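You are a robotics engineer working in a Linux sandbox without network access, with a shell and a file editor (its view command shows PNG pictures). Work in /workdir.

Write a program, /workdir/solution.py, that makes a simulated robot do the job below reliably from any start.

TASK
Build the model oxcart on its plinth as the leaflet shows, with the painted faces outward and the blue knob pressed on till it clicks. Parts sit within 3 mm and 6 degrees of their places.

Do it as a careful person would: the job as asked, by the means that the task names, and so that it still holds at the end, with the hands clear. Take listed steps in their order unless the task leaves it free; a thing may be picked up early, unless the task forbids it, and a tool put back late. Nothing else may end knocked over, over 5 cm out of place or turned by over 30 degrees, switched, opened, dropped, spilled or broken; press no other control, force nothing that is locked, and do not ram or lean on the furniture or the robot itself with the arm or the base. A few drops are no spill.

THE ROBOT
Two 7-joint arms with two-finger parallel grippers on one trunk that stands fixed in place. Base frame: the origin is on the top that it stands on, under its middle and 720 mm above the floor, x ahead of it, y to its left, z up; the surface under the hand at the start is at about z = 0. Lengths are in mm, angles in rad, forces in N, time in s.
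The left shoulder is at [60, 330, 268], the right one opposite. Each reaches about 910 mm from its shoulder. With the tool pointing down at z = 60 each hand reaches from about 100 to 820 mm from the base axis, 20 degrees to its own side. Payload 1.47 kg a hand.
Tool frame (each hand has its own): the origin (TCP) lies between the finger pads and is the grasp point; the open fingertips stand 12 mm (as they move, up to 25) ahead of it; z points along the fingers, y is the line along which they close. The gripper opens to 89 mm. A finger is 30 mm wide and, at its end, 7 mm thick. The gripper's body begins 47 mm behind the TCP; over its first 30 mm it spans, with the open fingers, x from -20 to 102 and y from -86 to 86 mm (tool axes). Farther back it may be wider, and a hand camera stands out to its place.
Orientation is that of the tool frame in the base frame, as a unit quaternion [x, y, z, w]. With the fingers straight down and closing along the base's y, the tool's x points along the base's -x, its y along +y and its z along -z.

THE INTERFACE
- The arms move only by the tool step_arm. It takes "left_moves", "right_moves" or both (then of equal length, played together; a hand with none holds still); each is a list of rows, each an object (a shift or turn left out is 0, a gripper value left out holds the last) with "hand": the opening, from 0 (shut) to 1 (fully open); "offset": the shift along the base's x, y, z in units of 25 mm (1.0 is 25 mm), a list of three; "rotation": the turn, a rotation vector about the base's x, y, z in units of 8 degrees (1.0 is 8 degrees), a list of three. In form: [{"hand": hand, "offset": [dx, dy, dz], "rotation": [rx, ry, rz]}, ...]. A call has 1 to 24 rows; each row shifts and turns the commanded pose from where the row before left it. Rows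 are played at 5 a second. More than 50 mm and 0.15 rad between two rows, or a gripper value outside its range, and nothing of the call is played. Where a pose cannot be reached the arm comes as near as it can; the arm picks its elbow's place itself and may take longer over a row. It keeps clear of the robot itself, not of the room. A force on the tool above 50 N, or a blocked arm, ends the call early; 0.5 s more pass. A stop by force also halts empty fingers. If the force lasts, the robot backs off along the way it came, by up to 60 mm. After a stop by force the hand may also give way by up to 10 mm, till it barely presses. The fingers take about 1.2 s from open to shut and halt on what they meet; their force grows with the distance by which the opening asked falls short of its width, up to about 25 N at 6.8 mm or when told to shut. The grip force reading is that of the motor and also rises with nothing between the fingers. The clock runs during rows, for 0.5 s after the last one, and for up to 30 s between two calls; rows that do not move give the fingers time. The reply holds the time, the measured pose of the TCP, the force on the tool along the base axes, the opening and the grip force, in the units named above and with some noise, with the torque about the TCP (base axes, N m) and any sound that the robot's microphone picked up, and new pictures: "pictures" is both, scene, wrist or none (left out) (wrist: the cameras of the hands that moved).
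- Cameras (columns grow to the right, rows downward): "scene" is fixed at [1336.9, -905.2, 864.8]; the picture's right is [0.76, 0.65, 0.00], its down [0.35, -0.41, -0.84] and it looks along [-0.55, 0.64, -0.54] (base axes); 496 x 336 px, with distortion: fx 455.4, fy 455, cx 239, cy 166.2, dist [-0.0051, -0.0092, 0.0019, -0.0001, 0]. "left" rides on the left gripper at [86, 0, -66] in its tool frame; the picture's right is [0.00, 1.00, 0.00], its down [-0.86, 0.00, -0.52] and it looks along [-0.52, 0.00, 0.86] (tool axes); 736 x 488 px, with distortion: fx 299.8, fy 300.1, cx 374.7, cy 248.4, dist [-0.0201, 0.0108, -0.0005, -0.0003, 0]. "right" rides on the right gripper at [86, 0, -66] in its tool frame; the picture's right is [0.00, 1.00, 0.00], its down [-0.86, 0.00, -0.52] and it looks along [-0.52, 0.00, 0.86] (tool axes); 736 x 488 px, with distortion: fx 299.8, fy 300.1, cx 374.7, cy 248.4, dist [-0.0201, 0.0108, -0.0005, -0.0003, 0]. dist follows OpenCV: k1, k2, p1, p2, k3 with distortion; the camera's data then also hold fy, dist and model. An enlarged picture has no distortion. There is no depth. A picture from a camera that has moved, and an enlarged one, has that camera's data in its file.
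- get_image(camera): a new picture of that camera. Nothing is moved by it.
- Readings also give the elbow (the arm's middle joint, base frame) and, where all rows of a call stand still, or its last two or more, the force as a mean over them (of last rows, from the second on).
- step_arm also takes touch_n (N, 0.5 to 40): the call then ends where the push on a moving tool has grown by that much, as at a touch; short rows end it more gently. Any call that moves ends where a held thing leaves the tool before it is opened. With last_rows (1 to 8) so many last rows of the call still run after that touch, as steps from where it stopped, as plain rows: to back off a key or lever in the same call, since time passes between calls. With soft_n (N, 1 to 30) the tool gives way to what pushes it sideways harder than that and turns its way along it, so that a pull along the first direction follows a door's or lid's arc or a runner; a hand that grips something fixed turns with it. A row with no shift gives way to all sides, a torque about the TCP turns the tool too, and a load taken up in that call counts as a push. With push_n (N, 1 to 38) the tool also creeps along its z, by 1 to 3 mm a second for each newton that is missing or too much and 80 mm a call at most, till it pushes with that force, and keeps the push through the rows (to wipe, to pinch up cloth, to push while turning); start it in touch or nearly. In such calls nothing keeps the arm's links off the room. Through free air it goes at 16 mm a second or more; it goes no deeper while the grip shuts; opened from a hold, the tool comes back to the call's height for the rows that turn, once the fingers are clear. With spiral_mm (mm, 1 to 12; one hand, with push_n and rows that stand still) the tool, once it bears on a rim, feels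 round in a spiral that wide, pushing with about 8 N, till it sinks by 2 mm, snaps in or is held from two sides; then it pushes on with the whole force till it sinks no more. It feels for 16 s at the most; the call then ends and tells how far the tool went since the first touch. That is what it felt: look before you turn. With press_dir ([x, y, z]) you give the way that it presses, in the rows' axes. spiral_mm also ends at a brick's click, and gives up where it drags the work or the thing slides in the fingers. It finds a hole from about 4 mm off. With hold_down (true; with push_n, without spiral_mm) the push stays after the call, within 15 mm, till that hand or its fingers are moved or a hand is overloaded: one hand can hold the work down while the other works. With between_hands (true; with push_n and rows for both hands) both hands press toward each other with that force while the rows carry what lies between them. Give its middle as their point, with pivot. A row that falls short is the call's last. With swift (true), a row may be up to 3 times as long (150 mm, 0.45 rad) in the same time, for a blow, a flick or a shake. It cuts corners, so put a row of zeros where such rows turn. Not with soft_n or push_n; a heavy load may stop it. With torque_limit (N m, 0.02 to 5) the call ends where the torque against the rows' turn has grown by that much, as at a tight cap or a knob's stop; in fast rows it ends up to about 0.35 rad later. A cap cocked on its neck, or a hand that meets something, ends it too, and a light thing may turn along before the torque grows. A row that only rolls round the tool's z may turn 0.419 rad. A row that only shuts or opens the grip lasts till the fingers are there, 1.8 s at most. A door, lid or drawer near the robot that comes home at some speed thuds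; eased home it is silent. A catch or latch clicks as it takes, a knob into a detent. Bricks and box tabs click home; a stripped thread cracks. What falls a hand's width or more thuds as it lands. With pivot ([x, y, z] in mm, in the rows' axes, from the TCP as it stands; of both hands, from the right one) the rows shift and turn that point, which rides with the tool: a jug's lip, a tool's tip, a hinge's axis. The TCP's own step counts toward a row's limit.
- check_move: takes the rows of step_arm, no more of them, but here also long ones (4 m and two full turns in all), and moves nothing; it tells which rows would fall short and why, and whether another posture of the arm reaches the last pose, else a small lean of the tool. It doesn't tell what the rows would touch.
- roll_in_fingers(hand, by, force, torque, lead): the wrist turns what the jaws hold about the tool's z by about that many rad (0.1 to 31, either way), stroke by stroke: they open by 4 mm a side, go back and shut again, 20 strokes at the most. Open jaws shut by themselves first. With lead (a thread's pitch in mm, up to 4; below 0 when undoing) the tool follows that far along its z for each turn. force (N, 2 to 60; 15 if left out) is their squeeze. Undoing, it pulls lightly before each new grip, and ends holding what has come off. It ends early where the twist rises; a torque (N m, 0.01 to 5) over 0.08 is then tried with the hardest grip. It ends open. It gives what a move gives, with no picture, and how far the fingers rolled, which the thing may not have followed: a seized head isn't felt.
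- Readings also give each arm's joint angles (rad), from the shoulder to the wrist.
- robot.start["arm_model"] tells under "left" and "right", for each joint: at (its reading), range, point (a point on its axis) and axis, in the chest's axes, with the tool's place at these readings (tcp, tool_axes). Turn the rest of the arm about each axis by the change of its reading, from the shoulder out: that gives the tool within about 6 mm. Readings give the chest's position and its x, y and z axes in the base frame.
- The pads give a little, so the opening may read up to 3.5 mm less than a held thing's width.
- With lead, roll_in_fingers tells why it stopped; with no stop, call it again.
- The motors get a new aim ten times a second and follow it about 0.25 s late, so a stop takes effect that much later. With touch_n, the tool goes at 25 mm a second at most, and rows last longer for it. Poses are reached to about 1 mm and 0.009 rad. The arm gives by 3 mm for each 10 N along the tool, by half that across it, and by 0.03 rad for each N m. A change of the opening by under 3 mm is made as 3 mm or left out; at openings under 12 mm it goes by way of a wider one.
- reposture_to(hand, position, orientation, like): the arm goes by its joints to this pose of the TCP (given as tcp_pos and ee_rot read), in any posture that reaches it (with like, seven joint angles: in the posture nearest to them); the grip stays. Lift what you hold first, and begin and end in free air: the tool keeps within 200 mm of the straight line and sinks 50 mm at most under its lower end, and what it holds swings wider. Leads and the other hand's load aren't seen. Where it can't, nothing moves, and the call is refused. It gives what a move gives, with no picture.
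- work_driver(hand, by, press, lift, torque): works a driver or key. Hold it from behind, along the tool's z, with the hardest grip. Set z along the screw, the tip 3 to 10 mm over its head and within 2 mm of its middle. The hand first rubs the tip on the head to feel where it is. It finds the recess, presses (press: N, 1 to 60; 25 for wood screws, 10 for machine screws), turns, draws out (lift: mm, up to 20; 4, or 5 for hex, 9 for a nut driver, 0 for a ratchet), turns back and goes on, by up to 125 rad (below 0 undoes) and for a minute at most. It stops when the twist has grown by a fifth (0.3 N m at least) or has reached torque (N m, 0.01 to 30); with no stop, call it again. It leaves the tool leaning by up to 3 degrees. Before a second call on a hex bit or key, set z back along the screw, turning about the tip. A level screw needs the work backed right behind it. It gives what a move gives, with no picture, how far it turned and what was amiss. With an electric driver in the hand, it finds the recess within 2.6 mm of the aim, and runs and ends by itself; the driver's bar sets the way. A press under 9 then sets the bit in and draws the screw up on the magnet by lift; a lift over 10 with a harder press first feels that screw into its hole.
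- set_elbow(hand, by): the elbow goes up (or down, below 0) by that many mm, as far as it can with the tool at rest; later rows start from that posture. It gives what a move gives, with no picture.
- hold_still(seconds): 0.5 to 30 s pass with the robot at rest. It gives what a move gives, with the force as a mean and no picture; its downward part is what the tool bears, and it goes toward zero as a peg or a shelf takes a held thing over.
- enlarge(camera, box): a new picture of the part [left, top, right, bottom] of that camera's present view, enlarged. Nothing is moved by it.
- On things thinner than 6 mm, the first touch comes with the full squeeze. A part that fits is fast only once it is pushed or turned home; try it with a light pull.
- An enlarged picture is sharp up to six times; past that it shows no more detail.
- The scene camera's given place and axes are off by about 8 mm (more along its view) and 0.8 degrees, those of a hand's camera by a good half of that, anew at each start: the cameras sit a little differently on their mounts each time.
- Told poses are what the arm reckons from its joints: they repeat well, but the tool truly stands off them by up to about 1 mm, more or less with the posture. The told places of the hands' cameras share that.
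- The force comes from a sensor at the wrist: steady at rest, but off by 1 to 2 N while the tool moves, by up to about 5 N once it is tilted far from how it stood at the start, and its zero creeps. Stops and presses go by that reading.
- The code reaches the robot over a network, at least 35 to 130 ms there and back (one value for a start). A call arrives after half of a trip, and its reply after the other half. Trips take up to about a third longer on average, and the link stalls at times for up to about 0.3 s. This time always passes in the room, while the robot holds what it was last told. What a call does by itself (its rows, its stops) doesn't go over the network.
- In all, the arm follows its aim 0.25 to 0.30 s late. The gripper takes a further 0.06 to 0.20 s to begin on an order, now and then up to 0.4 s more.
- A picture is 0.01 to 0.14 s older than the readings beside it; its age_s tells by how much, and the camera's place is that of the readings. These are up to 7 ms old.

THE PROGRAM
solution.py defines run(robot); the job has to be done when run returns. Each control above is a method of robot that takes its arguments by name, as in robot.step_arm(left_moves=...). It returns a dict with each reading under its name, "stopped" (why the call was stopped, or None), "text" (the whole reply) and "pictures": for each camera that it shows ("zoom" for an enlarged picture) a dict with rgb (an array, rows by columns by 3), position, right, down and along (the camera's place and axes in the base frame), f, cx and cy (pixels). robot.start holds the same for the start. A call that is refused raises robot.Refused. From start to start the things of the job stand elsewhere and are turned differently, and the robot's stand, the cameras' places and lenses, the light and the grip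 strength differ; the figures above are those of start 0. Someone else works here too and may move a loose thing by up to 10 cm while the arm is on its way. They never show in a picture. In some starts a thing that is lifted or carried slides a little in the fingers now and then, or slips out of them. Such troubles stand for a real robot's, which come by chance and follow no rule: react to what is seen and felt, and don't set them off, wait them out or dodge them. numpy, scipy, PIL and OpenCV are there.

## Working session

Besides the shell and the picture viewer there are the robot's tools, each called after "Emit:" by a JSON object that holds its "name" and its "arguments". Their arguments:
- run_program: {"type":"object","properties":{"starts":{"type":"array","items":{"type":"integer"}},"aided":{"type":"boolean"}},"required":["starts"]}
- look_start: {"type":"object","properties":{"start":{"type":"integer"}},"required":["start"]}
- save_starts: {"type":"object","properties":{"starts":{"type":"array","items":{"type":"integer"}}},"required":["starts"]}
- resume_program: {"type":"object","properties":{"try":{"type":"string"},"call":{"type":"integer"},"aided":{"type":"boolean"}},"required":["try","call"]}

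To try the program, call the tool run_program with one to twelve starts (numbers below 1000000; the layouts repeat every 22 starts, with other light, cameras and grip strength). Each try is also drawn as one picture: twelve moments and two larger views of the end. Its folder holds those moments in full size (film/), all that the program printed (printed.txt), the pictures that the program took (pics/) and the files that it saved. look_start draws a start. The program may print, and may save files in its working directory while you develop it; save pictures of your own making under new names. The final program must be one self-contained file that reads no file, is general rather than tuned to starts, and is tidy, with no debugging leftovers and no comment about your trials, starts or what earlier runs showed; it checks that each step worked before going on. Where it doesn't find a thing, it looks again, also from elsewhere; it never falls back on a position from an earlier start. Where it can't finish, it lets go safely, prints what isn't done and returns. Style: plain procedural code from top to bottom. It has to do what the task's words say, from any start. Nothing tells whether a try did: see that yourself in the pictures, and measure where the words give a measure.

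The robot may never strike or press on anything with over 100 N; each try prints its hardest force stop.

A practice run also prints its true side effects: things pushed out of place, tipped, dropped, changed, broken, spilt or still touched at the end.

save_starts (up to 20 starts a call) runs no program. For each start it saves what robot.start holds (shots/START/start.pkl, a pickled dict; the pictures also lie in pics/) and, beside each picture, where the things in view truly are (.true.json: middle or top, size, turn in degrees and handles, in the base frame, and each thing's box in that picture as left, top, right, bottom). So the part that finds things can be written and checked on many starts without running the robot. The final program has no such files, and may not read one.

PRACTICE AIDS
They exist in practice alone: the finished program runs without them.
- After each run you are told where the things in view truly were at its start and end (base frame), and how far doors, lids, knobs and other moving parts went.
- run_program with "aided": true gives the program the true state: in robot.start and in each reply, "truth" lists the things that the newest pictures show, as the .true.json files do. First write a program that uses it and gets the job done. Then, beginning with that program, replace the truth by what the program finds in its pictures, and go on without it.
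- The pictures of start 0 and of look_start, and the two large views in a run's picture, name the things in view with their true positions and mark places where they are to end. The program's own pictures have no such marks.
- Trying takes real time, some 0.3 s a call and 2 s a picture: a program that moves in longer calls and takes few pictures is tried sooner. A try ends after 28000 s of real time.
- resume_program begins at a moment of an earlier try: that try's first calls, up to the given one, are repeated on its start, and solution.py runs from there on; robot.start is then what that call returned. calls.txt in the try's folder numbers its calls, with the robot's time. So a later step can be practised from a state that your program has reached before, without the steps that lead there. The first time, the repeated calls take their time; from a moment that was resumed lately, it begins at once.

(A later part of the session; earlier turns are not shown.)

```bash
cd /workdir; cat src/a_geometry.py src/b_shapes.py
```

```text
"""Builds the model oxcart on its plinth, in the order of the leaflet.

Lengths are in mm and poses are 4 x 4 matrices in the base frame. Every part is described by a few
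convex solids. The same description serves to find the part in the hand cameras' pictures, to
measure how it lies in the fingers, and to keep the hands clear of it.
"""
import functools
import itertools

import cv2
import numpy as np
from scipy.spatial import ConvexHull
from scipy.spatial.distance import cdist
from scipy.spatial.transform import Rotation

X, Y, Z = np.eye(3)
HANDS = ("left", "right")
PAINTS = ["unseen", "mark", "red", "blue", "yellow", "green", "wood", "brass", "black", "paper", "dark", "tray", "table", "room"]
STATE = {}


# ---------------------------------------------------------------- poses

def shift(x=0.0, y=0.0, z=0.0):
    pose = np.eye(4)
    pose[:3, 3] = x, y, z
    return pose


def twist(step):
    """The pose of a shift (first three numbers) and a rotation vector (last three)."""
    pose = shift(*step[:3])
    pose[:3, :3] = cv2.Rodrigues(np.array(step[3:], float))[0]
    return pose


def untwist(pose):
    return np.r_[pose[:3, 3], Rotation.from_matrix(pose[:3, :3]).as_rotvec()]


def turn(axis, degrees):
    return twist(np.r_[0, 0, 0, axis * np.radians(degrees)])


def inverse(pose):
    back = np.eye(4)
    back[:3, :3] = pose[:3, :3].T
    back[:3, 3] = -pose[:3, 3] @ pose[:3, :3]
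    return back


def carry(pose, points):
    return points @ pose[:3, :3].T + pose[:3, 3]


def unit(vectors):
    return vectors / np.maximum(np.linalg.norm(vectors, axis=-1, keepdims=True), 1e-9)


def dot(a, b):
    return (a * b).sum(-1)


# ---------------------------------------------------------------- solids

def box(xs, ys, zs, paint, bevel=0.0):
    """A box between the given bounds; a single number stands for minus to plus that number."""
    spans = [span if np.ndim(span) else (-span, span) for span in (xs, ys, zs)]
    return dict(corners=np.array(list(itertools.product(*spans)), float), paint=paint, bevel=bevel)


def lathe(axis, at, profile, paint, sides=20):
    """A round solid about the x, y or z axis (0, 1, 2) with a profile of (height, radius) pairs."""
    angles = np.arange(sides) * 2 * np.pi / sides
    ring = np.c_[np.cos(angles), np.sin(angles)] * (1 + (np.pi / sides) ** 2 / 3)
    corners = np.concatenate([np.c_[radius * ring, np.full(sides, height)] for height, radius in profile])
    return dict(corners=np.roll(corners, axis + 1, axis=1) + at, paint=paint, bevel=0.0)


def prism(half, outline, paint):
    """A solid that is 2 * half thick along x, with an outline of (y, z) pairs."""
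    return dict(corners=np.array([(x, y, z) for y, z in outline for x in (-half, half)], float), paint=paint, bevel=0.0)


def slab(half, outline, paint):
    """A solid that is 2 * half thick along y, with an outline of (x, z) pairs."""
    return dict(corners=np.array([(x, y, z) for x, z in outline for y in (half, -half)], float), paint=paint, bevel=0.0)


def peg(x, y, foot, tip, radius, chamfer):
    shoulder = tip - chamfer * np.sign(tip - foot)
    return lathe(2, (x, y, 0), [(foot, radius), (shoulder, radius), (tip, radius - chamfer)], "wood")


def disc(axis, at, radius, paint="mark", sides=16):
    """A round mark on a face, such as the mouth of a hole."""
    return dict(lathe(axis, at, [(-0.05, radius), (0.05, radius)], paint, sides), flat=True)


def hull_edges(hull, spacing):
    """Points along the edges of one solid, with the edge's direction and the two faces beside it."""
    rows = []
    for face, neighbours in enumerate(hull.neighbors):
        for slot, other in enumerate(neighbours):
            first, second = hull.equations[[face, other], :3]
            start, end = hull.points[np.delete(hull.simplices[face], slot)]
            length = np.linalg.norm(end - start)
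            if other < face or first @ second > 0.9999 or length < 0.3:
                continue
            count = int(np.ceil(length / spacing - 0.2)) or 1
            for share in (np.arange(count) + 0.5) / count:
                rows.append(np.r_[start + share * (end - start), (end - start) / length, first, second])
    return np.array(rows)


def hull_skin(hull, spacing):
    """Points spread evenly over the faces of one solid, with their normals."""
    triangles = hull.points[hull.simplices]
    areas = np.linalg.norm(np.cross(triangles[:, 1] - triangles[:, 0], triangles[:, 2] - triangles[:, 0]), axis=1) / 2
    count = int(areas.sum() / spacing ** 2) + 1
    faces = np.searchsorted(np.cumsum(areas), (np.arange(count) + 0.5) / count * areas.sum())
    shares = np.random.default_rng(0).dirichlet(np.ones(3), count)
    return np.c_[np.einsum("ij,ijk->ik", shares, triangles[faces]), hull.equations[faces, :3]]


def spread_out(skin):
    """Skin points in such an order that the first so many of them always cover the shape evenly."""
    places, order, gaps = skin[:, :6] * (1, 1, 1, 20, 20, 20), [0], np.inf
    while len(order) < min(len(skin), 1200):
        gaps = np.minimum(gaps, np.linalg.norm(places - places[order[-1]], axis=1))
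        order.append(gaps.argmax())
    return skin[order]


def depth_inside(shape, points):
    """How far each point lies outside the shape (a lower bound); below zero inside it."""
    gaps = points @ shape["planes"][:, :3].T + shape["planes"][:, 3]
    return np.maximum.reduceat(gaps, shape["first_plane"], axis=1).min(1)


def least_gap(shape, pose, points):
    """How near the nearest of these points comes to a shape at a pose; below zero inside it."""
    return depth_inside(shape, carry(inverse(pose), points)).min(initial=np.inf)


def make_shape(solids, spacing=2.5):
    """All that the program needs to know of a rigid thing made of these solids."""
    planes, edges, skin = [], [], np.zeros((0, 7))
    for solid in solids:
        hull = ConvexHull(solid["corners"])
        paint, flat = PAINTS.index(solid["paint"]), solid.get("flat", False)
        rows = hull_edges(hull, spacing)
        edges.append(np.c_[rows, np.tile([solid["bevel"], paint, flat], (len(rows), 1))])
        if flat:
            skin[(skin[:, :3] @ hull.equations[:, :3].T + hull.equations[:, 3]).max(1) < 0.3, 6] = paint
        else:
            planes.append(hull.equations[np.unique(hull.equations.round(3), axis=0, return_index=True)[1]])
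            rows = hull_skin(hull, spacing * 1.3)
            skin = np.r_[skin, np.c_[rows, np.full(len(rows), paint)]]
    edges = np.concatenate(edges)
    corners = np.concatenate([solid["corners"] for solid in solids])
    centre = (corners.min(0) + corners.max(0)) / 2
    shape = dict(planes=np.concatenate(planes), first_plane=np.cumsum([0] + [len(p) for p in planes[:-1]]),
                 solids=solids, corners=corners, centre=centre, radius=np.linalg.norm(corners - centre, axis=1).max())
    buried = [depth_inside(shape, edges[:, :3] + 0.4 * edges[:, a:a + 3] + lean * edges[:, b:b + 3]) < 0
              for a, b, lean in ((6, 9, -0.3), (9, 6, -0.3), (6, 9, 0.4))]
    seam = (buried[0] | buried[1]) & ~buried[2] & (edges[:, 14] == 0) & (dot(edges[:, 6:9], edges[:, 9:12]) < 0.5)
    skin = skin[depth_inside(shape, skin[:, :3] + 0.3 * skin[:, 3:6]) > 0]
    cloud = np.concatenate([corners, edges[:, :3], skin[:, :3]])
    cloud = cloud[np.unique((cloud / spacing).round(), axis=0, return_index=True)[1]]
    return dict(shape, edges=edges[~seam], skin=spread_out(skin), cloud=cloud)


# ---------------------------------------------------------------- the kit

SIGNS = (1, -1)
QUARTERS = list(itertools.product(SIGNS, SIGNS))
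YOKE_HALF = [[(8.9, 0), (23.8, 0), (27.9, 7.7), (8.9, 7.6)], [(16.7, 7.6), (27.9, 7.7), (40, 11.8), (40, 24.4), (16.7, 21.6)],
             [(40, 11.8), (52, 7.8), (57.8, 20.5), (40, 24.4)], [(52, 7.8), (56.2, 0), (65.6, 0), (67.7, 25.1), (57.8, 20.5)]]
SOLIDS = dict(
    plinth=[box(130, 100, (0, 14.5), "dark", 2.2), box((-60.7, -39.3), 25.6, (14.5, 61), "dark", 1.7),
            box((74.4, 89.8), 11.9, (14.5, 66.4), "dark", 1.7)] + [peg(-50, s * 16, 61, 73, 4, 1.6) for s in SIGNS],
    chassis=[box(11, 54, 11, "red"), box((11, 188), 8, (-4.5, 10.6), "red", 1.6), peg(176.1, 0, 10.6, 36.1, 4, 1.6)]
    + [solid for s in SIGNS for solid in (lathe(1, (0, 0, 0), [(s * 54, 8), (s * 97.1, 8), (s * 99.1, 6)], "wood"),
                                          peg(0, s * 30, 11, 20.6, 4, 1.55), disc(2, (0, s * 16, 11), 4.1),
                                          disc(2, (0, s * 87, 7.8), 2.5))],
    wheel=[lathe(1, (0, 0, 0), [(-5.7, 55), (5.7, 55)], "black", 48), disc(1, (0, -5.7, 0), 53.6, "red", 48),
           disc(1, (0, 5.7, 0), 53.6, "unseen", 48), lathe(1, (0, 0, 0), [(-11.5, 14), (-5.7, 14)], "red"),
           lathe(1, (0, 0, 0), [(5.7, 14), (12.5, 14)], "yellow"), disc(1, (0, 12.5, 0), 8.3), disc(1, (0, -11.5, 0), 8.3)],
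    pin=[lathe(2, (0, 0, 0), [(0, 2.33), (19.6, 2.33)], "brass", 16),
         lathe(2, (0, 0, 0), [(19.6, 5.45), (21.3, 6.4), (37.5, 6.4), (40.5, 4)], "brass")],
    floor=[box(75.1, 52.1, (0, 10), "mark"), dict(box(75.1, 52.1, (9.95, 10.05), "wood"), flat=True)]
    + [disc(2, (a * 62, b * 44.5, 10), 3.6) for a, b in QUARTERS] + [disc(2, (0, s * 30, 10), 4) for s in SIGNS],
    side=[box(52, 3.8, (0, 51.3), "red", 1.3)]
    + [solid for s in SIGNS for solid in (box((s * 52, s * 71.7), 5, (0, 57.2), "blue", 1.3),
                                          box((s * 52, s * 58.55), (-10.2, -5), (0, 57), "blue", 1.3),
                                          box((s * 65.5, s * 71.7), (-10.2, -5), (0, 57), "blue", 1.3),
                                          peg(s * 62, 0, 57.2, 69.4, 3.6, 1.4), peg(s * 62, 0, 0, -9.5, 3.5, 1.4))],
    gate=[box(38.7, 3.2, (0, 56.8), "red", 1.75)]
    + [disc(1, (x, s * 3.2, 28.4), radius, "unseen") for s in SIGNS for x, radius in ((0, 18), (-22, 12), (22, 12))],
    sack=[lathe(2, (0, 0, 0), [(0, 18.9), (6.4, 24), (43.3, 24), (48.6, 21.1), (60.3, 9.4)], "wood", 24),
          lathe(2, (0, 0, 0), [(60.3, 10), (62.8, 10)], "green"), lathe(2, (0, 0, 0), [(62.8, 9), (74, 14.7)], "wood")],
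    bar=[box(8, 53.9, (0, 11.5), "yellow")] + [disc(2, (0, s * 44.5, 11.5), 3.85) for s in SIGNS],
    yoke=[box(7.7, 16.7, (7.6, 21.6), "green"), disc(2, (0, 0, 21.6), 4.3)]
    + [prism(7.7, [(s * y, z) for y, z in piece], "green") for s in SIGNS for piece in YOKE_HALF],
    knob=[lathe(2, (0, 0, 0), [(0, 9.1), (15.1, 9.1), (20.6, 4)], "blue")],
    body_tray=[box((-86.7, 223.1), (-54, 226), (0, 7.9), "tray", 0.8), box((-86.7, -79.8), (-54, 226), (7.9, 29.5), "tray", 0.8)]
    + [box((s * 45.7 - 4, s * 45.7 + 4), 45.2, (7.9, 16), "wood", 1) for s in SIGNS]
    + [lathe(2, (3.3 + a * 62, 130.75 + b * 25, 0), [(7.9, 9.4), (20, 9.4)], "wood") for a, b in QUARTERS]
    + [box((a * 50 - 6.7, a * 50 + 43.5), (203.8 + b * 3.5, 203.8 + b * 9.6), (7.9, 19.7), "wood", 1) for a, b in QUARTERS],
    wheel_tray=[box((-47.2, 262.9), 140, (0, 7.8), "tray", 1), box((-47.2, -40.2), 140, (7.8, 29.5), "tray", 1),
                box(10, 50, (7.8, 15.8), "wood", 1), box((140, 148.1), 20, (7.8, 21.6), "wood", 1)]
    + [box((76.7, 147.9), (a * 85 + b * 6.5, a * 85 + b * 12.2), (7.8, 23.5), "wood", 1) for a, b in QUARTERS]
    + [lathe(2, (228.1, s * 85, 0), [(7.8, 8.4), (31.8, 8.4)], "wood") for s in SIGNS],
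    leaflet=[slab(210, [(0, 4), (-2, 3), (-152.6, 256.7), (-150.6, 257.7)], "paper"),
             slab(200, [(-6, 0), (-155, 0), (-155, 250)], "unseen")],
    tables=[dict(box((-800, 0), 550, 0.05, "table"), flat=True), box((-620, 30), (566, 700), (40, 81), "unseen"),
            box((-260, -170), (610, 700), (81, 150), "unseen"), box((-620, 0), (665, 700), (81, 380), "unseen")],
    fingers=[solid for s in SIGNS for solid in (
        box(14.9, (s * 44.5, s * 46.8), (-25.9, 11), "black"), box(15.2, (s * 46.8, s * 52.2), (-28.4, 12.6), "black"),
        box(7.5, (s * 52.2, s * 58.35), (-28.4, -0.3), "black"),
        prism(18, [(s * y, z) for y, z in ((46.5, -33), (50.5, -27), (59.5, -26), (78, -47), (70, -58), (44.5, -49))], "unseen"))])
HALF_TURN = turn(Z, 180)
HOLDERS = dict(
    wheel_tray=[("chassis", shift(0, 0, 26.8)), ("wheel", shift(112.3, 85, 63)), ("wheel", shift(112.3, -85, 63) @ HALF_TURN)],
    body_tray=[("floor", shift(0.35, 0.7, 16)), ("side", shift(3.3, 105.7, 20.2) @ HALF_TURN), ("side", shift(3.3, 155.8, 20.2)),
               ("gate", shift(-31.6, 203.8, 8)), ("gate", shift(68.4, 203.8, 8))])
SOLIDS.update({"full_" + tray: SOLIDS[tray] + [dict(solid, corners=carry(place, solid["corners"]))
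                                               for kind, place in parts for solid in SOLIDS[kind]] for tray, parts in HOLDERS.items()})


@functools.lru_cache(None)
def shape_of(kind):
    return make_shape(SOLIDS[kind], 10.0 if kind == "tables" else 5.0 if kind.endswith(("plinth", "leaflet", "tray")) else 2.5)


def tip_ahead(width):
    """How far the fingertips stand ahead of the TCP at this opening."""
    return np.sqrt(55 ** 2 - (width / 2 - 9) ** 2) - 30


@functools.lru_cache(None)
def hand_shape(width, with_camera=True):
    """The gripper in the tool frame, at an opening in whole mm."""
    half, tip = width / 2, tip_ahead(width)
    swing = np.arcsin((half - 9) / 55) + 0.5
    knuckle = (35 + 55 * np.sin(swing), -91 + 55 * np.cos(swing))
    solids = [box(23, 53, (-85, -46), "unseen"), box(38, 52, (-150, -85), "unseen"), box((-57, -22), 20, (-120, -77), "unseen"),
              lathe(2, (0, 0, 0), [(-250, 40), (-150, 40)], "unseen", 8)]
    if with_camera:
        solids += [slab(22, [(84, -68), (102, -55), (114, -80), (86, -100)], "unseen"),
                   slab(22, [(86, -95), (114, -85), (60, -150), (38, -150), (38, -120)], "unseen")]
    for s in SIGNS:
        link = [(half + 2, tip - 45), (half + 14, tip - 39), (half + 32, tip - 57), (half + 26, tip - 68), (14, -80)]
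        solids += [box(15.4, (s * half, s * (half + 7.8)), (tip - 45, tip), "unseen"),
                   box(9, (s * (half + 7), s * (half + 14)), (tip - 45, tip - 7), "unseen"),
                   prism(17, [(s * y, z) for y, z in link], "unseen"),
                   prism(9, [(s * y, z) for y, z in ((half + 26, tip - 56), knuckle, (40, -97), (30, -88))], "unseen")]
    return make_shape(solids, 7.0)
```

```bash
cd /workdir; cat src/f_arm.py
```

```text
# ---------------------------------------------------------------- moving the arms

WIDEST = 88.8
CELL = 3.5
DOWN = turn(X, 180)
LEAFLET_TOP = np.array([(0.6 * lower - 151.6, y, 257.2 - lower) for y in range(-210, 211, 20) for lower in (0, 20, 40)])


class Trouble(Exception):
    """Something went otherwise than planned; the text says what."""


class NoWay(Trouble):
    """A hand cannot get to a place; it stays in free air."""


class Missing(Trouble):
    """A search of the whole table has not shown a thing."""


def call(control, **arguments):
    """Uses one of the robot's controls and notes how the hands then stand."""
    try:
        reply = getattr(STATE["robot"], control)(**arguments)
    except STATE["robot"].Refused as refusal:
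        raise Trouble(f"{control} was refused ({refusal})") from refusal
    note_readings(reply)
    STATE["heard"] += str(reply.get("heard") or "")
    return reply


def note_readings(reply):
    for hand in HANDS:
        if hand + "_tcp_pos" in reply:
            told = shift(*reply[hand + "_tcp_pos"])
            told[:3, :3] = Rotation.from_quat(reply[hand + "_ee_rot"]).as_matrix()
            STATE["stances"][hand] = dict(told=told, width=reply[hand + "_width"], error=STATE["errors"][hand],
                                          angles=np.array(reply[hand + "_joint angles"]),
                                          force=np.array(reply.get(hand + "_mean force", reply[hand + "_ft_force"])))


def tool(hand):
    return tool_pose(STATE["stances"][hand])


def other(hand):
    return HANDS[hand == "left"]


def held_by(hand):
    return [thing for thing in STATE["things"] if thing["parent"] == hand]


def apart(first, second):
    """The distance (mm) and the angle (degrees) between two poses."""
    step = untwist(inverse(first) @ second)
    return np.linalg.norm(step[:3]), np.degrees(np.linalg.norm(step[3:]))


def between(start, goal, share):
    """The pose that lies so far along the straight way from one pose to another."""
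    return start @ twist(share * untwist(inverse(start) @ goal))


def arm_at(hand, angles):
    """The tool's pose at these joint angles, with each joint's axis and a point on it."""
    model = STATE["arms"][hand]
    pose, axes, points = STATE["chest"], [], []
    for axis, point, angle in zip(unit(np.array(model["axis"])), np.array(model["point"]), angles - model["at"]):
        axes.append(pose[:3, :3] @ axis)
        points.append(carry(pose, point))
        link = twist(np.r_[0, 0, 0, axis * angle])
        link[:3, 3] = point - link[:3, :3] @ point
        pose = pose @ link
    end = shift(*model["tcp"])
    end[:3, :3] = np.transpose(model["tool_axes"])
    return pose @ end, np.array(axes), np.array(points)


def angles_for(hand, goal, like=None):
    """Joint angles that put the tool at a pose, with the elbow up or as a straight move from the given ones leaves it; or None."""
    model = STATE["arms"][hand]
    wrist = goal[:3, 3] - 200 * goal[:3, 2] - carry(STATE["chest"], np.array(model["point"][0]))
    if np.linalg.norm(wrist) > 730:
        return None
    angles = np.array([np.arctan2(wrist[1], wrist[0]) * model["axis"][0][2], 0.2, 0, 1.5, 0, 1.2, 0]) if like is None else like.copy()
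    if like is None:
        pose, axes, _ = arm_at(hand, angles)
        angles[6] = axes[6] @ pose[:3, 2] * np.arctan2(goal[:3, 0] @ pose[:3, 1], goal[:3, 0] @ pose[:3, 0])
    free = [joint for joint in range(7) if joint != 2 or like is not None]
    for _ in range(30):
        pose, axes, points = arm_at(hand, angles)
        error = np.r_[(goal - pose)[:3, 3] / 300, cv2.Rodrigues(goal[:3, :3] @ pose[:3, :3].T)[0][:, 0]]
        if np.linalg.norm(error) < 2e-3:
            angles[6] = angles[6] if like is not None else (angles[6] + np.pi) % (2 * np.pi) - np.pi
            return angles if joint_room(hand, angles) > 0.03 else None
        rates = np.c_[np.cross(axes, pose[:3, 3] - points) / 300, axes][free].T
        change = np.linalg.solve(rates.T @ rates + 1e-3 * np.eye(len(free)), rates.T @ error)
        angles[free] += change / max(1, np.abs(change).max() / 0.4)
    return None


def joint_room(hand, angles):
    lowest, highest = np.transpose(STATE["arms"][hand]["range"])
    return min((angles - lowest).min(), (highest - angles).min())


def shoulder_room(hand, angles):
    """How far the leaflet's top stays from an upper arm, which bulges out toward the robot's middle at the shoulder."""
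    top = np.reshape([carry(pose_of(thing), LEAFLET_TOP) for thing in STATE["things"] if thing["kind"] == "leaflet"], (-1, 3))
    _, axes, points = arm_at(hand, angles)
    along, inward, ahead = axes[0, 2] * np.array([axes[2], axes[1], np.cross(axes[1], axes[2])]) @ (top - points[1]).T
    bulk = np.minimum(48 + 0.35 * np.maximum(along, 0), 69 + 0.16 * inward)
    return np.max([np.abs(ahead) - bulk, np.abs(inward - 36) - 90, -along - 25], axis=0).min(initial=100)


def is_safe(hand, angles):
    """Whether a straight move may end in this posture. An elbow that has drifted aside needs more room at the shoulder."""
    return angles is not None and shoulder_room(hand, angles) > 20 * (abs(angles[2]) > 0.1)


def strain(hand, angles):
    """The cost of a posture: near a joint's end, with a straight wrist, at full stretch, or close over the leaflet."""
    if angles is None:
        return np.inf
    joints = arm_at(hand, angles)[2]
    excess = ((0.3 - joint_room(hand, angles)) / 0.15, (0.3 - abs(angles[5])) / 0.2, (np.linalg.norm(joints[4] - joints[0]) - 610) / 20,
              (2 - shoulder_room(hand, angles)) / 2)
    return (np.maximum(excess, 0) ** 2).sum()


def arm_spine(hand, angles):
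    """Points along the middle of an arm, from its foot to its flange."""
    joints = arm_at(hand, angles)[2]
    joints = np.r_[[joints[0] * (1, 1, 0)], joints]
    return np.concatenate([np.linspace(a, b, int(np.linalg.norm(b - a) / 50) + 2)[1:] for a, b in zip(joints, joints[1:])])


def surroundings(hand, but=(), with_other_arm=True):
    """What a hand has to keep clear of: the things and the other hand, as shapes and as points, and the other arm's spine."""
    things = [thing for thing in STATE["things"] if thing["parent"] != hand and not among(thing, but)
              and (thing["kind"] == "plinth" or not thing.get("lost"))]
    stance = STATE["stances"][other(hand)]
    shapes = [(shape_of(thing["kind"]), pose_of(thing)) for thing in things]
    shapes += [(hand_shape(round(stance["width"])), tool_pose(stance))] * with_other_arm
    return dict(shapes=shapes, cloud=np.concatenate([carry(pose, shape["cloud"]) for shape, pose in shapes]),
                spine=arm_spine(other(hand), stance["angles"])[:None if with_other_arm else 6])


def gap_to(cloud, shape, pose, enough):
    """How far a shape at a pose stays from these points and from the table; at most enough."""
    corners = carry(pose, shape["corners"])
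    near = cloud[((cloud > corners.min(0) - enough) & (cloud < corners.max(0) + enough)).all(1)]
    near = carry(inverse(pose), near)
    near = near[((near > shape["corners"].min(0) - enough) & (near < shape["corners"].max(0) + enough)).all(1)]
    return min(enough, corners[:, 2].min(), depth_inside(shape, near).min(initial=enough))


def arm_gap(hand, angles, around):
    """How far an arm's links and its hand stay from the other arm, and its links from all else."""
    spine, pose = arm_spine(hand, angles), arm_at(hand, angles)[0]
    body = np.r_[spine, carry(pose, np.array([(0, 0, -100), (0, 0, -40), (60, 0, -90)]))]
    tall = around["cloud"][around["cloud"][:, 2] > spine[10:, 2].min() - 100][::3]
    return min(cdist(body, around["spine"]).min() - 100, spine[10:, 2].min() - 60, cdist(spine[10:], tall).min(initial=1e3) - 55)


def loads_of(hand):
    """The shapes of a hand and of what it holds, with their poses in the tool frame."""
    return ([(hand_shape(round(STATE["stances"][hand]["width"])), np.eye(4))]
            + [(shape_of(thing["kind"]), inverse(tool(hand)) @ pose_of(thing)) for thing in held_by(hand)])


def load_gap(hand, pose, around, enough):
    """How far a hand and what it holds would stay from all else, with the tool at this pose."""
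    return min(gap_to(around["cloud"], shape, pose @ place, enough) for shape, place in loads_of(hand))


def aim_of(hand):
    """Where a hand has been told to be. It rests within a millimetre of that, unless something holds it back."""
    return STATE["aims"][hand] @ twist(STATE["errors"][hand]["step"])


def rows_between(starts, ends, pace):
    """For each hand the rows, equally many, that take it straight from one pose to another by pace mm a row at most."""
    steps = {hand: np.r_[(end - starts[hand])[:3, 3] / 25, np.degrees(untwist(end @ inverse(starts[hand]))[3:]) / 8]
             for hand, end in ends.items()}
    count = int(max(max(np.linalg.norm(step[:3]) * 25 / pace, np.linalg.norm(step[3:]) * 1.2) for step in steps.values())) + 1
    return {hand: [dict(offset=list(step[:3] / count), rotation=list(step[3:] / count))] * count for hand, step in steps.items()}


def play(rows, **options):
    """Plays the hands' rows. Returns why it was stopped, or None."""
    for first in range(0, max(map(len, rows.values())), 24):
        stopped = call("step_arm", **{hand + "_moves": own[first:first + 24] for hand, own in rows.items()}, **options)["stopped"]
        if stopped:
            STATE["aims"].update({hand: STATE["stances"][hand]["told"] for hand in rows})
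            return stopped
    return None


def move(goals, pace=30.0, **options):
    """Moves hands straight to poses. Returns why it was stopped, or None."""
    starts = dict(STATE["aims"])
    ends = {hand: goal @ inverse(twist(STATE["errors"][hand]["step"])) for hand, goal in goals.items()}
    STATE["aims"].update(ends)
    stopped = play(rows_between(starts, ends, pace), **options)
    for hand in ends if "row's line" in (stopped or "") else ():
        way, done = (ends[hand] - starts[hand])[:3, 3], (STATE["aims"][hand] - starts[hand])[:3, 3]
        STATE["aims"][hand] = between(starts[hand], ends[hand], done @ way / (way @ way + 1e-6))
    return stopped


def go(hand, goal, pace=30.0):
    """Moves a hand straight to a pose through free air. Unless it is rising fast, it halts at a touch."""
    for _ in range(2):
        rising = pace > 12 and goal[2, 3] > tool(hand)[2, 3] + 5
        stopped = move({hand: goal}, pace, **{} if rising else dict(touch_n=12))
        if stopped:
            raise Trouble(f"the {hand} hand was {stopped}")
        if max(apart(tool(hand), goal)) < 2.5:
            return
        STATE["aims"][hand] = STATE["stances"][hand]["told"]
    if max(apart(tool(hand), goal)) > 6:
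        raise Trouble(f"the {hand} hand does not reach its place")


def set_width(hand, width):
    """Opens or shuts a gripper. Returns the opening that it then has."""
    if abs(STATE["stances"][hand]["width"] - width) > 1.5:
        call("step_arm", **{hand + "_moves": [dict(hand=float(min(width / WIDEST, 1)))]})
        call("hold_still", seconds=0.5)
    return STATE["stances"][hand]["width"]


def leg_is_clear(hand, start, goal, around, margin):
    """Whether the straight way between two poses keeps the margin, or at least as clear as its ends do."""
    distance, angle = apart(start, goal)
    gaps = [load_gap(hand, between(start, goal, share), around, margin) for share in np.linspace(0, 1, int(distance / 12 + angle / 6) + 2)]
    return min(gaps) >= min(gaps[0], gaps[-1]) - 1


def swing_is_clear(hand, first, last, around):
    """Whether an arm keeps well clear of everything while its joints turn from one posture to another."""
    if any(np.abs(np.r_[first, last] - postures).max() < 0.08 for postures in STATE["refused"]):
        return False
    for angles in np.linspace(first, last, int(np.abs((last - first) * (25, 25, 10, 20, 10, 10, 5)).max()) + 2):
        if shoulder_room(hand, angles) < 0 or load_gap(hand, arm_at(hand, angles)[0], around, 18) < 18 or arm_gap(hand, angles, around) < 0:
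            return False
    return True


def way_up(hand, pose, like, level, aside, around):
    """A pose in free air over the given one, where the hand and its load clear this level, with its joint angles; or None."""
    lowest = load_gap(hand, shift(0, -pose[1, 3], 0) @ pose, dict(cloud=np.zeros((0, 3))), 500)
    raised = shift(*aside, max(level - lowest, 0)) @ pose
    angles = angles_for(hand, raised, like)
    if angles is None or not swing_is_clear(hand, angles, angles, around):
        return None
    return (raised, angles) if leg_is_clear(hand, pose, raised, around, 6 if any(aside) else 12) else None


def way_on(hand, angles, around):
    """Some pose, with its joint angles, to which an arm can swing from this posture; or None."""
    dice, rest = STATE["dice"], angles_for(hand, rest_pose(hand))
    further = (angles + dice.random() * (rest - angles) * (dice.random(7) < 0.6) + dice.normal(0, 0.15, 7)) * (1, 1, 0, 1, 1, 1, 1)
    pose = arm_at(hand, further)[0]
    return (pose, further) if strain(hand, further) < 1 and pose[0, 3] > 280 and swing_is_clear(hand, angles, further, around) else None


def swing(hand, former, pose, angles):
    """Turns an arm by its joints from about the former angles to a pose. A swing that the robot refuses is not planned again."""
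    STATE["errors"][hand] = dict(step=np.zeros(6), slack=STANCE_SLACK)
    try:
        reply = call("reposture_to", hand=hand, position=list(pose[:3, 3]), like=list(angles),
                     orientation=list(Rotation.from_matrix(pose[:3, :3]).as_quat()))
    except Trouble as refusal:
        STATE["refused"] += [np.r_[former, angles], np.r_[angles, former]]
        raise NoWay(f"there is no clear way for the {hand} hand") from refusal
    STATE["aims"][hand] = STATE["stances"][hand]["told"] if reply["stopped"] else pose
    if reply["stopped"]:
        raise Trouble(f"the {hand} arm was {reply['stopped']}")


def route(hand, goal, around):
    """A clear way to a pose, sought from both of its ends: the poses and postures between which the arm swings, or None."""
    dice, trees, ends = STATE["dice"], ([], []), ((tool(hand), STATE["stances"][hand]["angles"]), (goal, None))
    for attempt, side in itertools.product(range(150), (0, 1)):
        if attempt < 6 or attempt % 3 == 0 or not trees[side]:
            aside = dice.normal(0, 45, 2) * (attempt >= 6)
            path = [way_up(hand, *ends[side], (100, 150, 200, 270, 50, 350, 120)[attempt % 7], aside, around)]
        else:
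            path = trees[side][dice.integers(len(trees[side]))]
            path = path + [way_on(hand, path[-1][1], around)]
        if path[-1] and not any(np.allclose(path[-1][0], known[-1][0]) for known in trees[side]):
            trees[side].append(path)
            for facing in sorted(trees[1 - side], key=lambda known: np.abs(known[-1][1] - path[-1][1])[:6].sum())[:4]:
                if swing_is_clear(hand, path[-1][1], facing[-1][1], around):
                    return (path + facing[::-1])[::1 - 2 * side]
    return None


def cells_of(points):
    """The cells of the height map over which these points lie."""
    return tuple(np.moveaxis(np.clip(points[..., :2] / CELL + 300, 0, 599).astype(np.int32), -1, 0))


def height_map(hand):
    """How high the things stand on each cell of the table, but for what this hand holds."""
    heights, tops = np.zeros((600, 600), np.float32), []
    for shape, pose in surroundings(hand, (), False)["shapes"]:
        tops += [carry(pose, solid["corners"]) for solid in shape["solids"]]
    for corners in sorted(tops, key=lambda corners: corners[:, 2].max()):
        cv2.fillConvexPoly(heights, cv2.convexHull(np.c_[cells_of(corners)[::-1]]), float(corners[:, 2].max()))
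    return heights


def low_route(hand, goal, around):
    """Poses along the straight way to a pose, only so high that the hand and its load clear what stands there; or None."""
    start, angles, last = tool(hand), STATE["stances"][hand]["angles"], angles_for(hand, goal)
    if last is None:
        return None
    cloud, heights = surroundings(hand, (), False)["cloud"], np.zeros((600, 600), np.float32)
    np.maximum.at(heights, cells_of(cloud), cloud[:, 2])
    heights = cv2.dilate(heights, cv2.getStructuringElement(cv2.MORPH_ELLIPSE, (13, 13))) + 20
    load, poses, levels = np.concatenate([carry(place, shape["cloud"]) for shape, place in loads_of(hand)]), [], [start[2, 3]]
    for share in np.linspace(0, 1, int(max(apart(start, goal)[0] / 14, np.abs(last - angles).max() / 0.1)) + 2):
        poses.append(arm_at(hand, angles + share * (last - angles))[0])
        poses[-1][:3, 3] = (start + share * (goal - start))[:3, 3] * (1, 1, 0)
        points = carry(poses[-1], load)
        levels.append((heights[cells_of(points)] - points[:, 2]).max())
    levels = np.max([levels[:-1], levels[1:], levels[2:] + [goal[2, 3]]], axis=0)
    levels = np.minimum(np.maximum.accumulate(levels), np.maximum.accumulate(levels[::-1])[::-1])
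    poses = [shift(0, 0, level) @ pose for level, pose in zip(levels, poses)]
    for pose in poses:
        angles = angles_for(hand, pose, angles)
        if not is_safe(hand, angles) or arm_gap(hand, angles, around) < 0 or load_gap(hand, pose, around, 3) < 3:
            return None
    return poses if leg_is_clear(hand, start, poses[0], around, 8) and leg_is_clear(hand, poses[-1], goal, around, 8) else None


def follow(hand, poses):
    """Carries what a hand holds steadily along these poses."""
    legs = zip([STATE["aims"][hand]] + poses, poses)
    STATE["errors"][hand], STATE["aims"][hand] = dict(step=np.zeros(6), slack=STANCE_SLACK), poses[-1]
    stopped = play({hand: [row for start, end in legs for row in rows_between({hand: start}, {hand: end}, 15)[hand]]})
    if stopped:
        raise Trouble(f"the {hand} hand was {stopped}")


def travel(hand, goal):
    """Takes a hand through free air to a pose: straight where that is near and clear, else up, across and down. Parts are carried low."""
    around, (distance, angle) = surroundings(hand), apart(tool(hand), goal)
    if load_gap(hand, goal, around, 1) < 0:
        raise NoWay(f"there is no room for the {hand} hand")
    if (distance < 180 and angle < 30 and is_safe(hand, angles_for(hand, goal, STATE["stances"][hand]["angles"]))
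            and leg_is_clear(hand, tool(hand), goal, around, 12)):
        return go(hand, goal, 12 if held_by(hand) else 30)
    poses = held_by(hand) and low_route(hand, goal, around)
    if poses:
        follow(hand, poses)
        return go(hand, goal, 12)
    stops = route(hand, goal, around)
    if stops is None:
        raise NoWay(f"there is no clear way for the {hand} hand")
    if apart(tool(hand), stops[0][0])[0] > 1:
        go(hand, stops[0][0])
    for (_, former), (pose, angles) in zip(stops, stops[1:]):
        swing(hand, former, pose, angles)
    if apart(stops[-1][0], goal)[0] > 0.5:
        go(hand, goal)


def rest_pose(hand):
    """Where a hand waits: as far to its own side as the leaflet lets its shoulder turn."""
    side = 1 if hand == "left" else -1
    for aside in (480, 440, 400, 360):
        pose = shift(330, side * aside, 300) @ turn(Z, -side * 90) @ DOWN
        if is_safe(hand, angles_for(hand, pose)):
            break
    return pose


def park(hand):
    """Takes a hand out of the other's way, to its own side. If the other one hems it in, that one goes first."""
    if apart(tool(hand), rest_pose(hand))[0] > 30:
        try:
            travel(hand, rest_pose(hand))
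        except NoWay:
            for each in (other(hand), hand):
                travel(each, rest_pose(each))
```

```bash
cd /workdir; cat src/i_job.py
```

```text
# ---------------------------------------------------------------- taking and placing parts

# The leaflet's steps: the part's name, which ends with its kind, what it sits on, and its pose there.
STEPS = [("chassis", "plinth", shift(-50, 0, 72)),
         ("left wheel", "chassis", shift(0, 66, 0)), ("right wheel", "chassis", HALF_TURN @ shift(0, 66, 0)),
         ("left pin", "chassis", shift(0, 87, -11.5)), ("right pin", "chassis", shift(0, -87, -11.5)),
         ("floor", "chassis", shift(0, 0, 11)),
         ("left side", "floor", shift(0, 44.5, 10)), ("right side", "floor", HALF_TURN @ shift(0, 44.5, 10)),
         ("front gate", "floor", shift(62, 0, 10) @ turn(Z, 90)), ("rear gate", "floor", shift(-62, 0, 10) @ turn(Z, 90)),
         ("front sack", "floor", shift(28, 0, 10)), ("rear sack", "floor", shift(-28, 0, 10)),
         ("front bar", "floor", shift(62, 0, 67.3)), ("rear bar", "floor", shift(-62, 0, 67.3)),
         ("yoke", "chassis", shift(176.1, 0, 3)), ("knob", "chassis", shift(176.1, 0, 25.3))]
# From a part's place to where it just comes free, in its own axes.
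ENTRY = dict(chassis=12 * Z, wheel=44.6 * Y, pin=19.5 * Z, floor=9.6 * Z, side=9.5 * Z, gate=57 * Z, sack=57 * Z, bar=12.2 * Z,
             yoke=25.5 * Z, knob=10.8 * Z)
# How loosely a part sits in its place, and in the fingers.
PLAY = dict(chassis=slack(0.3, (0.5, 0.3, 0.4)), wheel=slack((0.3, 1.5, 0.3), 1), pin=slack((0.3, 0.3, 0.5), 1),
            floor=slack(0.3, (0.3, 1, 0.3)), side=slack(0.3, (1, 0.2, 0.2)), gate=slack(0.6, 0.7), sack=slack((2, 2, 0.3), 0.5),
            bar=slack(0.5, 0.4), yoke=slack(0.4, (2, 1, 3)), knob=slack((0.3, 0.3, 3), 1))
# The kind of part that keeps a part from coming out again.
LOCKED_BY = dict(plinth="plinth", chassis="wheel", wheel="pin", floor="side", side="gate", gate="bar", yoke="knob")
IN_HAND = slack((2, 0.3, 2), (0.6, 4, 0.6))
HOVER = 18.0


def family_of(thing):
    """A thing with all that it sits on and all that sits on these."""
    return [member for member in STATE["things"] if root_of(member) is root_of(thing)]


def loose_parts(*kinds):
    return [thing for thing in STATE["things"] if thing["kind"] in kinds and not among(thing, STATE["built"].values())]


def lose(thing, why):
    """Notes that a thing has to be looked for again."""
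    seat(thing, None, pose_of(thing), FREE)["lost"] = True
    raise Trouble(f"the {thing['kind']} {why}")


def refit(views, things, reaches=(5, 3, 2, 1.5, 1)):
    adjust(views, things, things + errors_in(views), reaches)


def make_sure_of(thing, views, spread, frame, others=()):
    """Refits a doubtful thing from the other poses and within the spread, which counts in the frame. Returns its best likeness."""
    edges = agreement(thing, views)[0]
    if edges < 0.88:
        pose, guesses = pose_of(thing), [(1.04 * likeness(thing, views), thing["step"])]
        starts = [(guess, (2.5, 2, 1.5, 1)) for guess in others]
        if edges < 0.7:
            scenes = [known_scene(view, thing) for view in views]
            starts += [(best_pose_near(shape_of(thing["kind"]), pose, frame, share * spread, scenes)[1], (5, 4, 3, 2, 1.5, 1))
                       for share in (0.5, 1, 1)]
        for guess, reaches in starts:
            adjust(views, [set_pose(thing, guess)], [thing], reaches)
            guesses.append((likeness(thing, views), thing["step"]))
        thing["step"] = max(guesses, key=lambda guess: guess[0])[1]
    return likeness(thing, views)


def see_in_hand(hand, views):
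    """Whether the views bear out how a part lies in the fingers. It may have slid down between them, or tilted."""
    thing, across = held_by(hand)[0], tool(hand)[:3, 1]
    downward = across * across[2] - Z
    for play, spread in ((thing["slack"], slack((6, 0.3, 6), (0.5, 12, 0.5))), (slack(3, 8), slack(4, 10))):
        thing["slack"] = play
        make_sure_of(thing, views, spread, tool(hand), [shift(*slide * downward) @ pose_of(thing) for slide in range(-6, 22, 3)])
        edges, _, count = agreement(thing, views)
        if edges > 0.6 or count < 15:
            return True
    return False


def check_hold(hand):
    for thing in held_by(hand):
        if STATE["stances"][hand]["width"] < max(thing["width"] - 9, 1.5):
            lose(thing, "slipped out of the fingers")


def take(plan):
    """Takes a part, from where it lies or out of the other hand, and draws it clear."""
    hand, thing = plan["hand"], plan["thing"]
    giver = other(hand) if held_by(other(hand)) else None
    park(hand if giver else other(hand))
    set_width(hand, max(plan["opening"], PEEPING))
    STATE["tried"].append(pose_of(thing) @ plan["tool"])
    if giver:
        travel(giver, plan["meeting"] @ grip_in(giver)["tool"])
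        travel(hand, pose_of(thing) @ plan["tool"] @ shift(0, 0, -130))
    travel(hand, pose_of(thing) @ plan["tool"] @ shift(0, 0, -BACK_OFF))
    views, expected = [look(hand)] + [look(giver) for _ in held_by(other(hand))], pose_of(thing)
    check_hold(other(hand))
    refit(views, family_of(thing))
    if giver:
        see_in_hand(giver, views)
    else:
        borne_out = make_sure_of(thing, views, slack(3, 4), shift(*centre_of(thing)))
        if borne_out < 0.6 * CONVINCING + 0.01 * max(apart(pose_of(thing), expected)[0] - 5, 0) and agreement(thing, views)[2] > 15:
            lose(thing, "is not where it was")
    goal = pose_of(thing) @ plan["tool"]
    room = gap_to(surroundings(hand, [thing])["cloud"], hand_shape(round(plan["opening"])), goal, 0)
    if room < -1 and apart(goal, expected @ plan["tool"])[0] > 2:
        raise Trouble(f"the {thing['kind']} lies otherwise than it seemed")
    set_width(hand, plan["opening"])
    go(hand, goal @ shift(0, 0, -30), 12)
    if not move({hand: goal}, 3, touch_n=6) and apart(tool(hand), goal)[0] > 1.5:
        go(hand, goal, 3)
    if apart(tool(hand), goal)[0] > 3 or not max(plan["width"] - 7, 1.5) < set_width(hand, 0) < plan["width"] + 4:
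        set_width(hand, plan["opening"])
        go(hand, goal @ shift(0, 0, -BACK_OFF), 12)
        if giver:
            raise Trouble(f"the {thing['kind']} could not be handed over")
        lose(thing, "did not come between the fingers")
    slid, former = untwist(inverse(tool(hand)) @ goal) * (1, 0, 1, 0, 1, 0), thing.get("width")
    seat(thing, hand, twist(slid) @ inverse(plan["tool"]), IN_HAND).update(width=plan["width"], doubted=False)
    if giver:
        set_width(giver, former + 12)
        go(giver, aim_of(giver) @ shift(0, 0, -130), 12)
    else:
        go(hand, shift(*way_off(thing)) @ aim_of(hand), 6)
    check_hold(hand)


def let_go(hand, opening, parent, place):
    """Opens the fingers and draws them back from a part, which then sits on the parent at about this place."""
    thing = held_by(hand)[0]
    last = pose_of(thing)
    set_width(hand, opening)
    set_pose(seat(thing, parent, place, slack(3, 4)), last)
    go(hand, aim_of(hand) @ shift(0, 0, -BACK_OFF), 10)


def withdraw(hand):
    """Draws a hand that stands close to something away from it: with its part, or else back or up, whichever is freer."""
    around, start = surroundings(hand), tool(hand)
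    if load_gap(hand, start, around, 12) < 12:
        ways = [shift(*way_off(thing)) @ start for thing in held_by(hand)] or [shift(0, 0, 60) @ start, start @ shift(0, 0, -60)]
        go(hand, max(ways, key=lambda way: sum(load_gap(hand, between(start, way, share), around, 25) for share in (0.2, 0.5, 1))), 12)


def put_down(hand):
    """Sets what a hand holds on a free spot."""
    stand = plan_rest(hand)
    if stand is None:
        raise Trouble(f"there is no free spot for the {held_by(hand)[0]['kind']}")
    goal = stand["pose"] @ grip_in(hand)["tool"]
    park(other(hand))
    travel(hand, shift(0, 0, 30) @ goal)
    move({hand: shift(0, 0, -6) @ goal}, 2, touch_n=3)
    check_hold(hand)
    let_go(hand, stand["opening"], None, stand["pose"])


def point_at(hand, press):
    """Brings a shut hand to stand a little short of a pose."""
    park(other(hand))
    set_width(hand, 0)
    travel(hand, press @ shift(0, 0, -45))


def drag(hand, press, depth, way):
    """Feels for a thing's top with the fingertips at about this pose, presses so much deeper and draws the thing along by a shift."""
    go(hand, shift(0, 0, 4) @ press, 12)
    move({hand: shift(0, 0, -4) @ press}, 1, touch_n=3)
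    move({hand: shift(0, 0, -depth) @ aim_of(hand)})
    move({hand: way @ aim_of(hand)}, 3)
    go(hand, aim_of(hand) @ shift(0, 0, -48), 15)


def draw_out(thing):
    """Drags a part that leaves the fingers no room away from its neighbours. It then has to be looked for again."""
    plan = plan_drag(thing)
    if plan:
        hand, press, way = plan
        point_at(hand, press)
        drag(hand, press, 1.5, way)
    lose(thing, "cannot be gripped where it lies")


def clear_away(sweep, but=None, margin=3):
    """Sets aside the loose parts that lie within these (shape, pose) pairs. Returns whether there were any."""
    things = [thing for thing in loose_parts(*HOLDS) if thing["parent"] is None and thing is not but]
    things = [thing for thing in things if any(least_gap(shape, pose, cloud_of(thing)) < margin for shape, pose in sweep)]
    for thing in things:
        plan = plan_fetch([thing])
        if plan is None:
            draw_out(thing)
        take(plan)
        put_down(plan["hand"])
    return bool(things)


def fetch(kind, goals, lead):
    """Picks up a part of this kind: in a grip that suits its place, or else in one that allows a handover, or else anyhow."""
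    parts, others = loose_parts(kind), [thing for thing in loose_parts(*HOLDS) if thing["parent"] is None]
    clear_away([(shape_of(kind), shift(*share * lead) @ goals[0]) for share in (0, 0.3, 0.6, 1)], parts[0] if len(parts) == 1 else None)
    for _ in range(3):
        if plan_fetch(parts, ignored=others, limit=20) is None:
            draw_out(parts[0])
        wishes = ((goals, False, 11), (goals, True, 12), (goals, False, 20), (goals, True, 20), (None, False, 20))
        plans = (plan_fetch(parts, places, lead + 15 * Z, handover, ignored, limit)
                 for places, handover, limit in wishes for ignored in ((), others))
        plan = next(filter(None, plans))
        if not clear_away(plan["sweep"], plan["thing"]):
            break
    take(plan)


def see_cart(views, more=()):
    """Fits the cart and some more things to the views. The plinth slides easily, so it is also sought a little farther off."""
    built = list(STATE["built"].values())
    refit(views, built + list(more))
    if joint_agreement(built, views) < 0.78:
        for thing in built[1:]:
            thing["step"] = np.zeros(6)
        fit_widely(built, views, itertools.product((0, 12, -12), repeat=2), (16, 12, 9, 6, 4))
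        refit(views, built + list(more))
    if joint_agreement(built, views) < 0.5:
        lose(built[0], "is not where it was")


def watch_cart(hand, thing, spot):
    """Fits the cart and a part at it to new pictures. With a spot, the other hand's camera looks there too."""
    views = [look(hand)] + ([] if spot is None else [look(other(hand), spot)])
    check_hold(hand)
    see_cart(views, [thing])
    if thing["parent"] == hand and not see_in_hand(hand, views):
        withdraw(hand)
        put_down(hand)
        lose(thing, "lay askew in the fingers")
    return views


def line_up(hand, goal, way):
    """Brings a held part more nearly onto its way than the arm does by itself. Returns the shift by which the hand aims off for that."""
    foot, offset = (inverse(tool(hand)) @ pose_of(held_by(hand)[0]))[:3, 3], np.zeros(3)
    for _ in range(5):
        go(hand, shift(*offset) @ goal, 8)
        call("hold_still", seconds=0.5)
        miss = np.cross(way, np.cross(carry(goal, foot) - carry(tool(hand), foot), way))
        if np.linalg.norm(miss) < 0.6:
            break
        offset = offset + 0.6 * miss
    return shift(*offset)


def push_home(hand, kind, goal, way, spiral):
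    """Pushes the part in a hand along the way till the tool is at the goal. Returns how far short it stays.

    If two pushes end at the mouth of the hole, it feels for the hole in so wide a spiral.
    """
    mouth = np.linalg.norm(ENTRY[kind]) - 2.5
    for push in range(5):
        move({hand: shift(*way) @ goal}, 1.5, touch_n=4)
        call("hold_still", seconds=0.5)
        check_hold(hand)
        if push == 1 and (goal - tool(hand))[:3, 3] @ way > mouth and spiral:
            move({hand: aim_of(hand)}, push_n=8, spiral_mm=spiral, press_dir=list(way))
            STATE["aims"][hand] = STATE["stances"][hand]["told"]
        short = (goal - tool(hand))[:3, 3] @ way
        if short < (4 if kind == "knob" else 1.2) or short > mouth and push > 0:
            break
    return short


def watch_joint(hand, stand, lead):
    """Brings the other hand's camera to see a held part and what it is to enter. Returns the spot it looks at, or None."""
    thing, cloud = held_by(hand)[0], surroundings(hand, (), False)["cloud"]
    shape = shape_of(thing["kind"])
    mating = cloud[depth_inside(shape, carry(inverse(stand["pose"]), cloud)) < 2]
    targets = np.r_[carry(pose_of(thing), shape["skin"][:40, :3]), mating[np.argsort(-mating @ lead)[:20]] + HOVER * Z]
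    seen = go_and_see(other(hand), targets, [carry(tool(hand), CAMERA_AT)], (250, 320, 390), sweep_of(stand, grip_in(hand)))
    return targets.mean(0) - HOVER * Z if seen else None


def insert(hand, stand, name, parent):
    """Carries the part in a hand to its place on the cart, pushes it home and lets go."""
    thing = held_by(hand)[0]
    kind, place = thing["kind"], inverse(pose_of(parent)) @ stand["pose"]
    lead, depth = stand["pose"][:3, :3] @ ENTRY[kind], np.linalg.norm(ENTRY[kind])

    def aim(short):
        return pose_of(parent) @ place @ shift(*short * unit(ENTRY[kind])) @ inverse(pose_of(thing)) @ tool(hand)

    park(other(hand))
    travel(hand, shift(0, 0, HOVER) @ aim(depth + 4))
    spot = watch_joint(hand, stand, lead)
    watch_cart(hand, thing, spot)
    if apart(aim(0), stand["pose"] @ grip_in(hand)["tool"])[0] > 6 or load_gap(hand, aim(depth + 4), surroundings(hand), 1) < -1:
        raise Trouble(f"the {kind} or the cart has shifted")
    STATE["tried"].append(aim(0))
    if kind == "knob":
        STATE["heard"] = ""
    for attempt in range(8):
        go(hand, aim(depth + 4), 8)
        watch_cart(hand, thing, spot)
        way = unit((aim(0) - aim(1))[:3, 3])
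        nudge = shift(*np.cross(way, STATE["dice"].normal(0, min(0.25 * attempt, 0.8), 3)))
        offset = line_up(hand, nudge @ aim(4 if kind == "sack" else depth + 3), way) @ nudge
        # A spiral presses hard enough to tip the body off the chassis, if it bears on the body's rear end.
        spiral = 0 if name.startswith("rear") or kind == "wheel" else 3 if kind in ("yoke", "knob") else min(attempt, 2)
        short = push_home(hand, kind, offset @ aim(0), way, spiral)
        if kind == "wheel" and short < 12:
            watch_cart(hand, thing, spot)
            short = push_home(hand, kind, offset @ aim(0), way, spiral)
        if short < depth - 2.5 and apart(tool(hand), aim(short))[0] > 4.5:
            watch_cart(hand, thing, spot)
        if short < (1.5 if kind == "wheel" else 4.5) and apart(tool(hand), aim(short))[0] < 4.5:
            let_go(hand, stand["opening"], parent, place)
            set_width(hand, PEEPING)
            return confirm(name, thing, watch_cart(hand, thing, spot))
        go(hand, shift(*(short - depth - 4) * way) @ aim_of(hand), 6)
    STATE["shaken"] = True
    put_down(hand)
    lose(thing, "does not go into its place")


def confirm(name, thing, views):
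    """Counts a part as built if the views show it in its place, or not much better anywhere near it."""
    STATE["built"].pop(name, None)
    best = make_sure_of(thing, views, slack(4, 6), shift(*centre_of(thing)))
    seen = pose_of(thing)
    adjust(views, [seat(thing, thing["parent"], thing["seat"], PLAY[thing["kind"]])], [thing], (2, 1.5, 1))
    if likeness(thing, views) < 0.72 * max(best, CONVINCING):
        set_pose(thing, seen)
        if best < CONVINCING:
            lose(thing, "is not to be seen in its place")
    weights = dict(knob=(1, 1, 0.4), wheel=(0.5, 1, 0.5)).get(thing["kind"], (1, 1, 1))
    distance, angle = apart(twist(thing["step"] * (*weights, 1, 1, 1)), np.eye(4))
    if distance > 2.2 or angle > 4.5:
        seat(thing, None, seen, slack(3, 4))
        raise Trouble(f"the {name} does not sit in its place")
    STATE["built"][name] = thing


def inspect():
    """Looks the cart over. A part that has left its place is struck off, to be set in again."""
    built = STATE["built"]
    views = views_of(carry(pose_of(built["plinth"]), np.array([-10, 0, 100])), 4, (280, 340))
    see_cart(views)
    for name, thing in list(built.items()):
        edges, _, count = agreement(thing, views)
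        locked = any(part["kind"] == LOCKED_BY.get(thing["kind"]) for part in built.values())
        if count > 30 and not locked and (edges < 0.5 or np.linalg.norm(thing["step"][:3]) > 2.2):
            thing["slack"] = slack(3, 4)
            confirm(name, thing, views)


def fit_part(name, parent, place):
    """Brings a part to its place, changing hands where the first grip does not suit. One that seems to be there gets a second look."""
    kind = name.split()[-1]
    goals, lead = equal_poses(kind, pose_of(parent) @ place), (pose_of(parent) @ place)[:3, :3] @ ENTRY[kind]
    for thing, goal in itertools.product(loose_parts(kind), goals):
        pose = pose_of(thing)
        if thing["parent"] is None and not thing.get("doubted") and apart(pose, goal)[0] < 6 and apart(pose, goal)[1] < 10:
            views = views_of(centre_of(thing), 3, (220, 280, 340), True)
            set_pose(seat(thing, parent, inverse(pose_of(parent)) @ goal, slack(3, 4)), pose)["doubted"] = True
            see_cart(views, [thing])
            return confirm(name, thing, views)
    if not any(held_by(hand) for hand in HANDS):
        fetch(kind, goals, lead)
    for fresh in (True, False):
        hand = next(hand for hand in HANDS if held_by(hand))
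        thing, grip = held_by(hand)[0], grip_in(hand)
        stand = best_stand(hand, kind, grip, goals, lead + 15 * Z, surroundings(hand, (), False), 20)
        awkward = fresh and stand["cost"] > 11
        plan = awkward and plan_handover(thing, hand, grip, suited_grips(other(hand), kind, goals, lead + 15 * Z, [thing]))
        if not plan:
            break
        take(plan)
    if stand["pose"] is None:
        put_down(hand)
        raise Trouble(f"no grip was found in which the {kind} can be set in")
    insert(hand, stand, name, parent)
```

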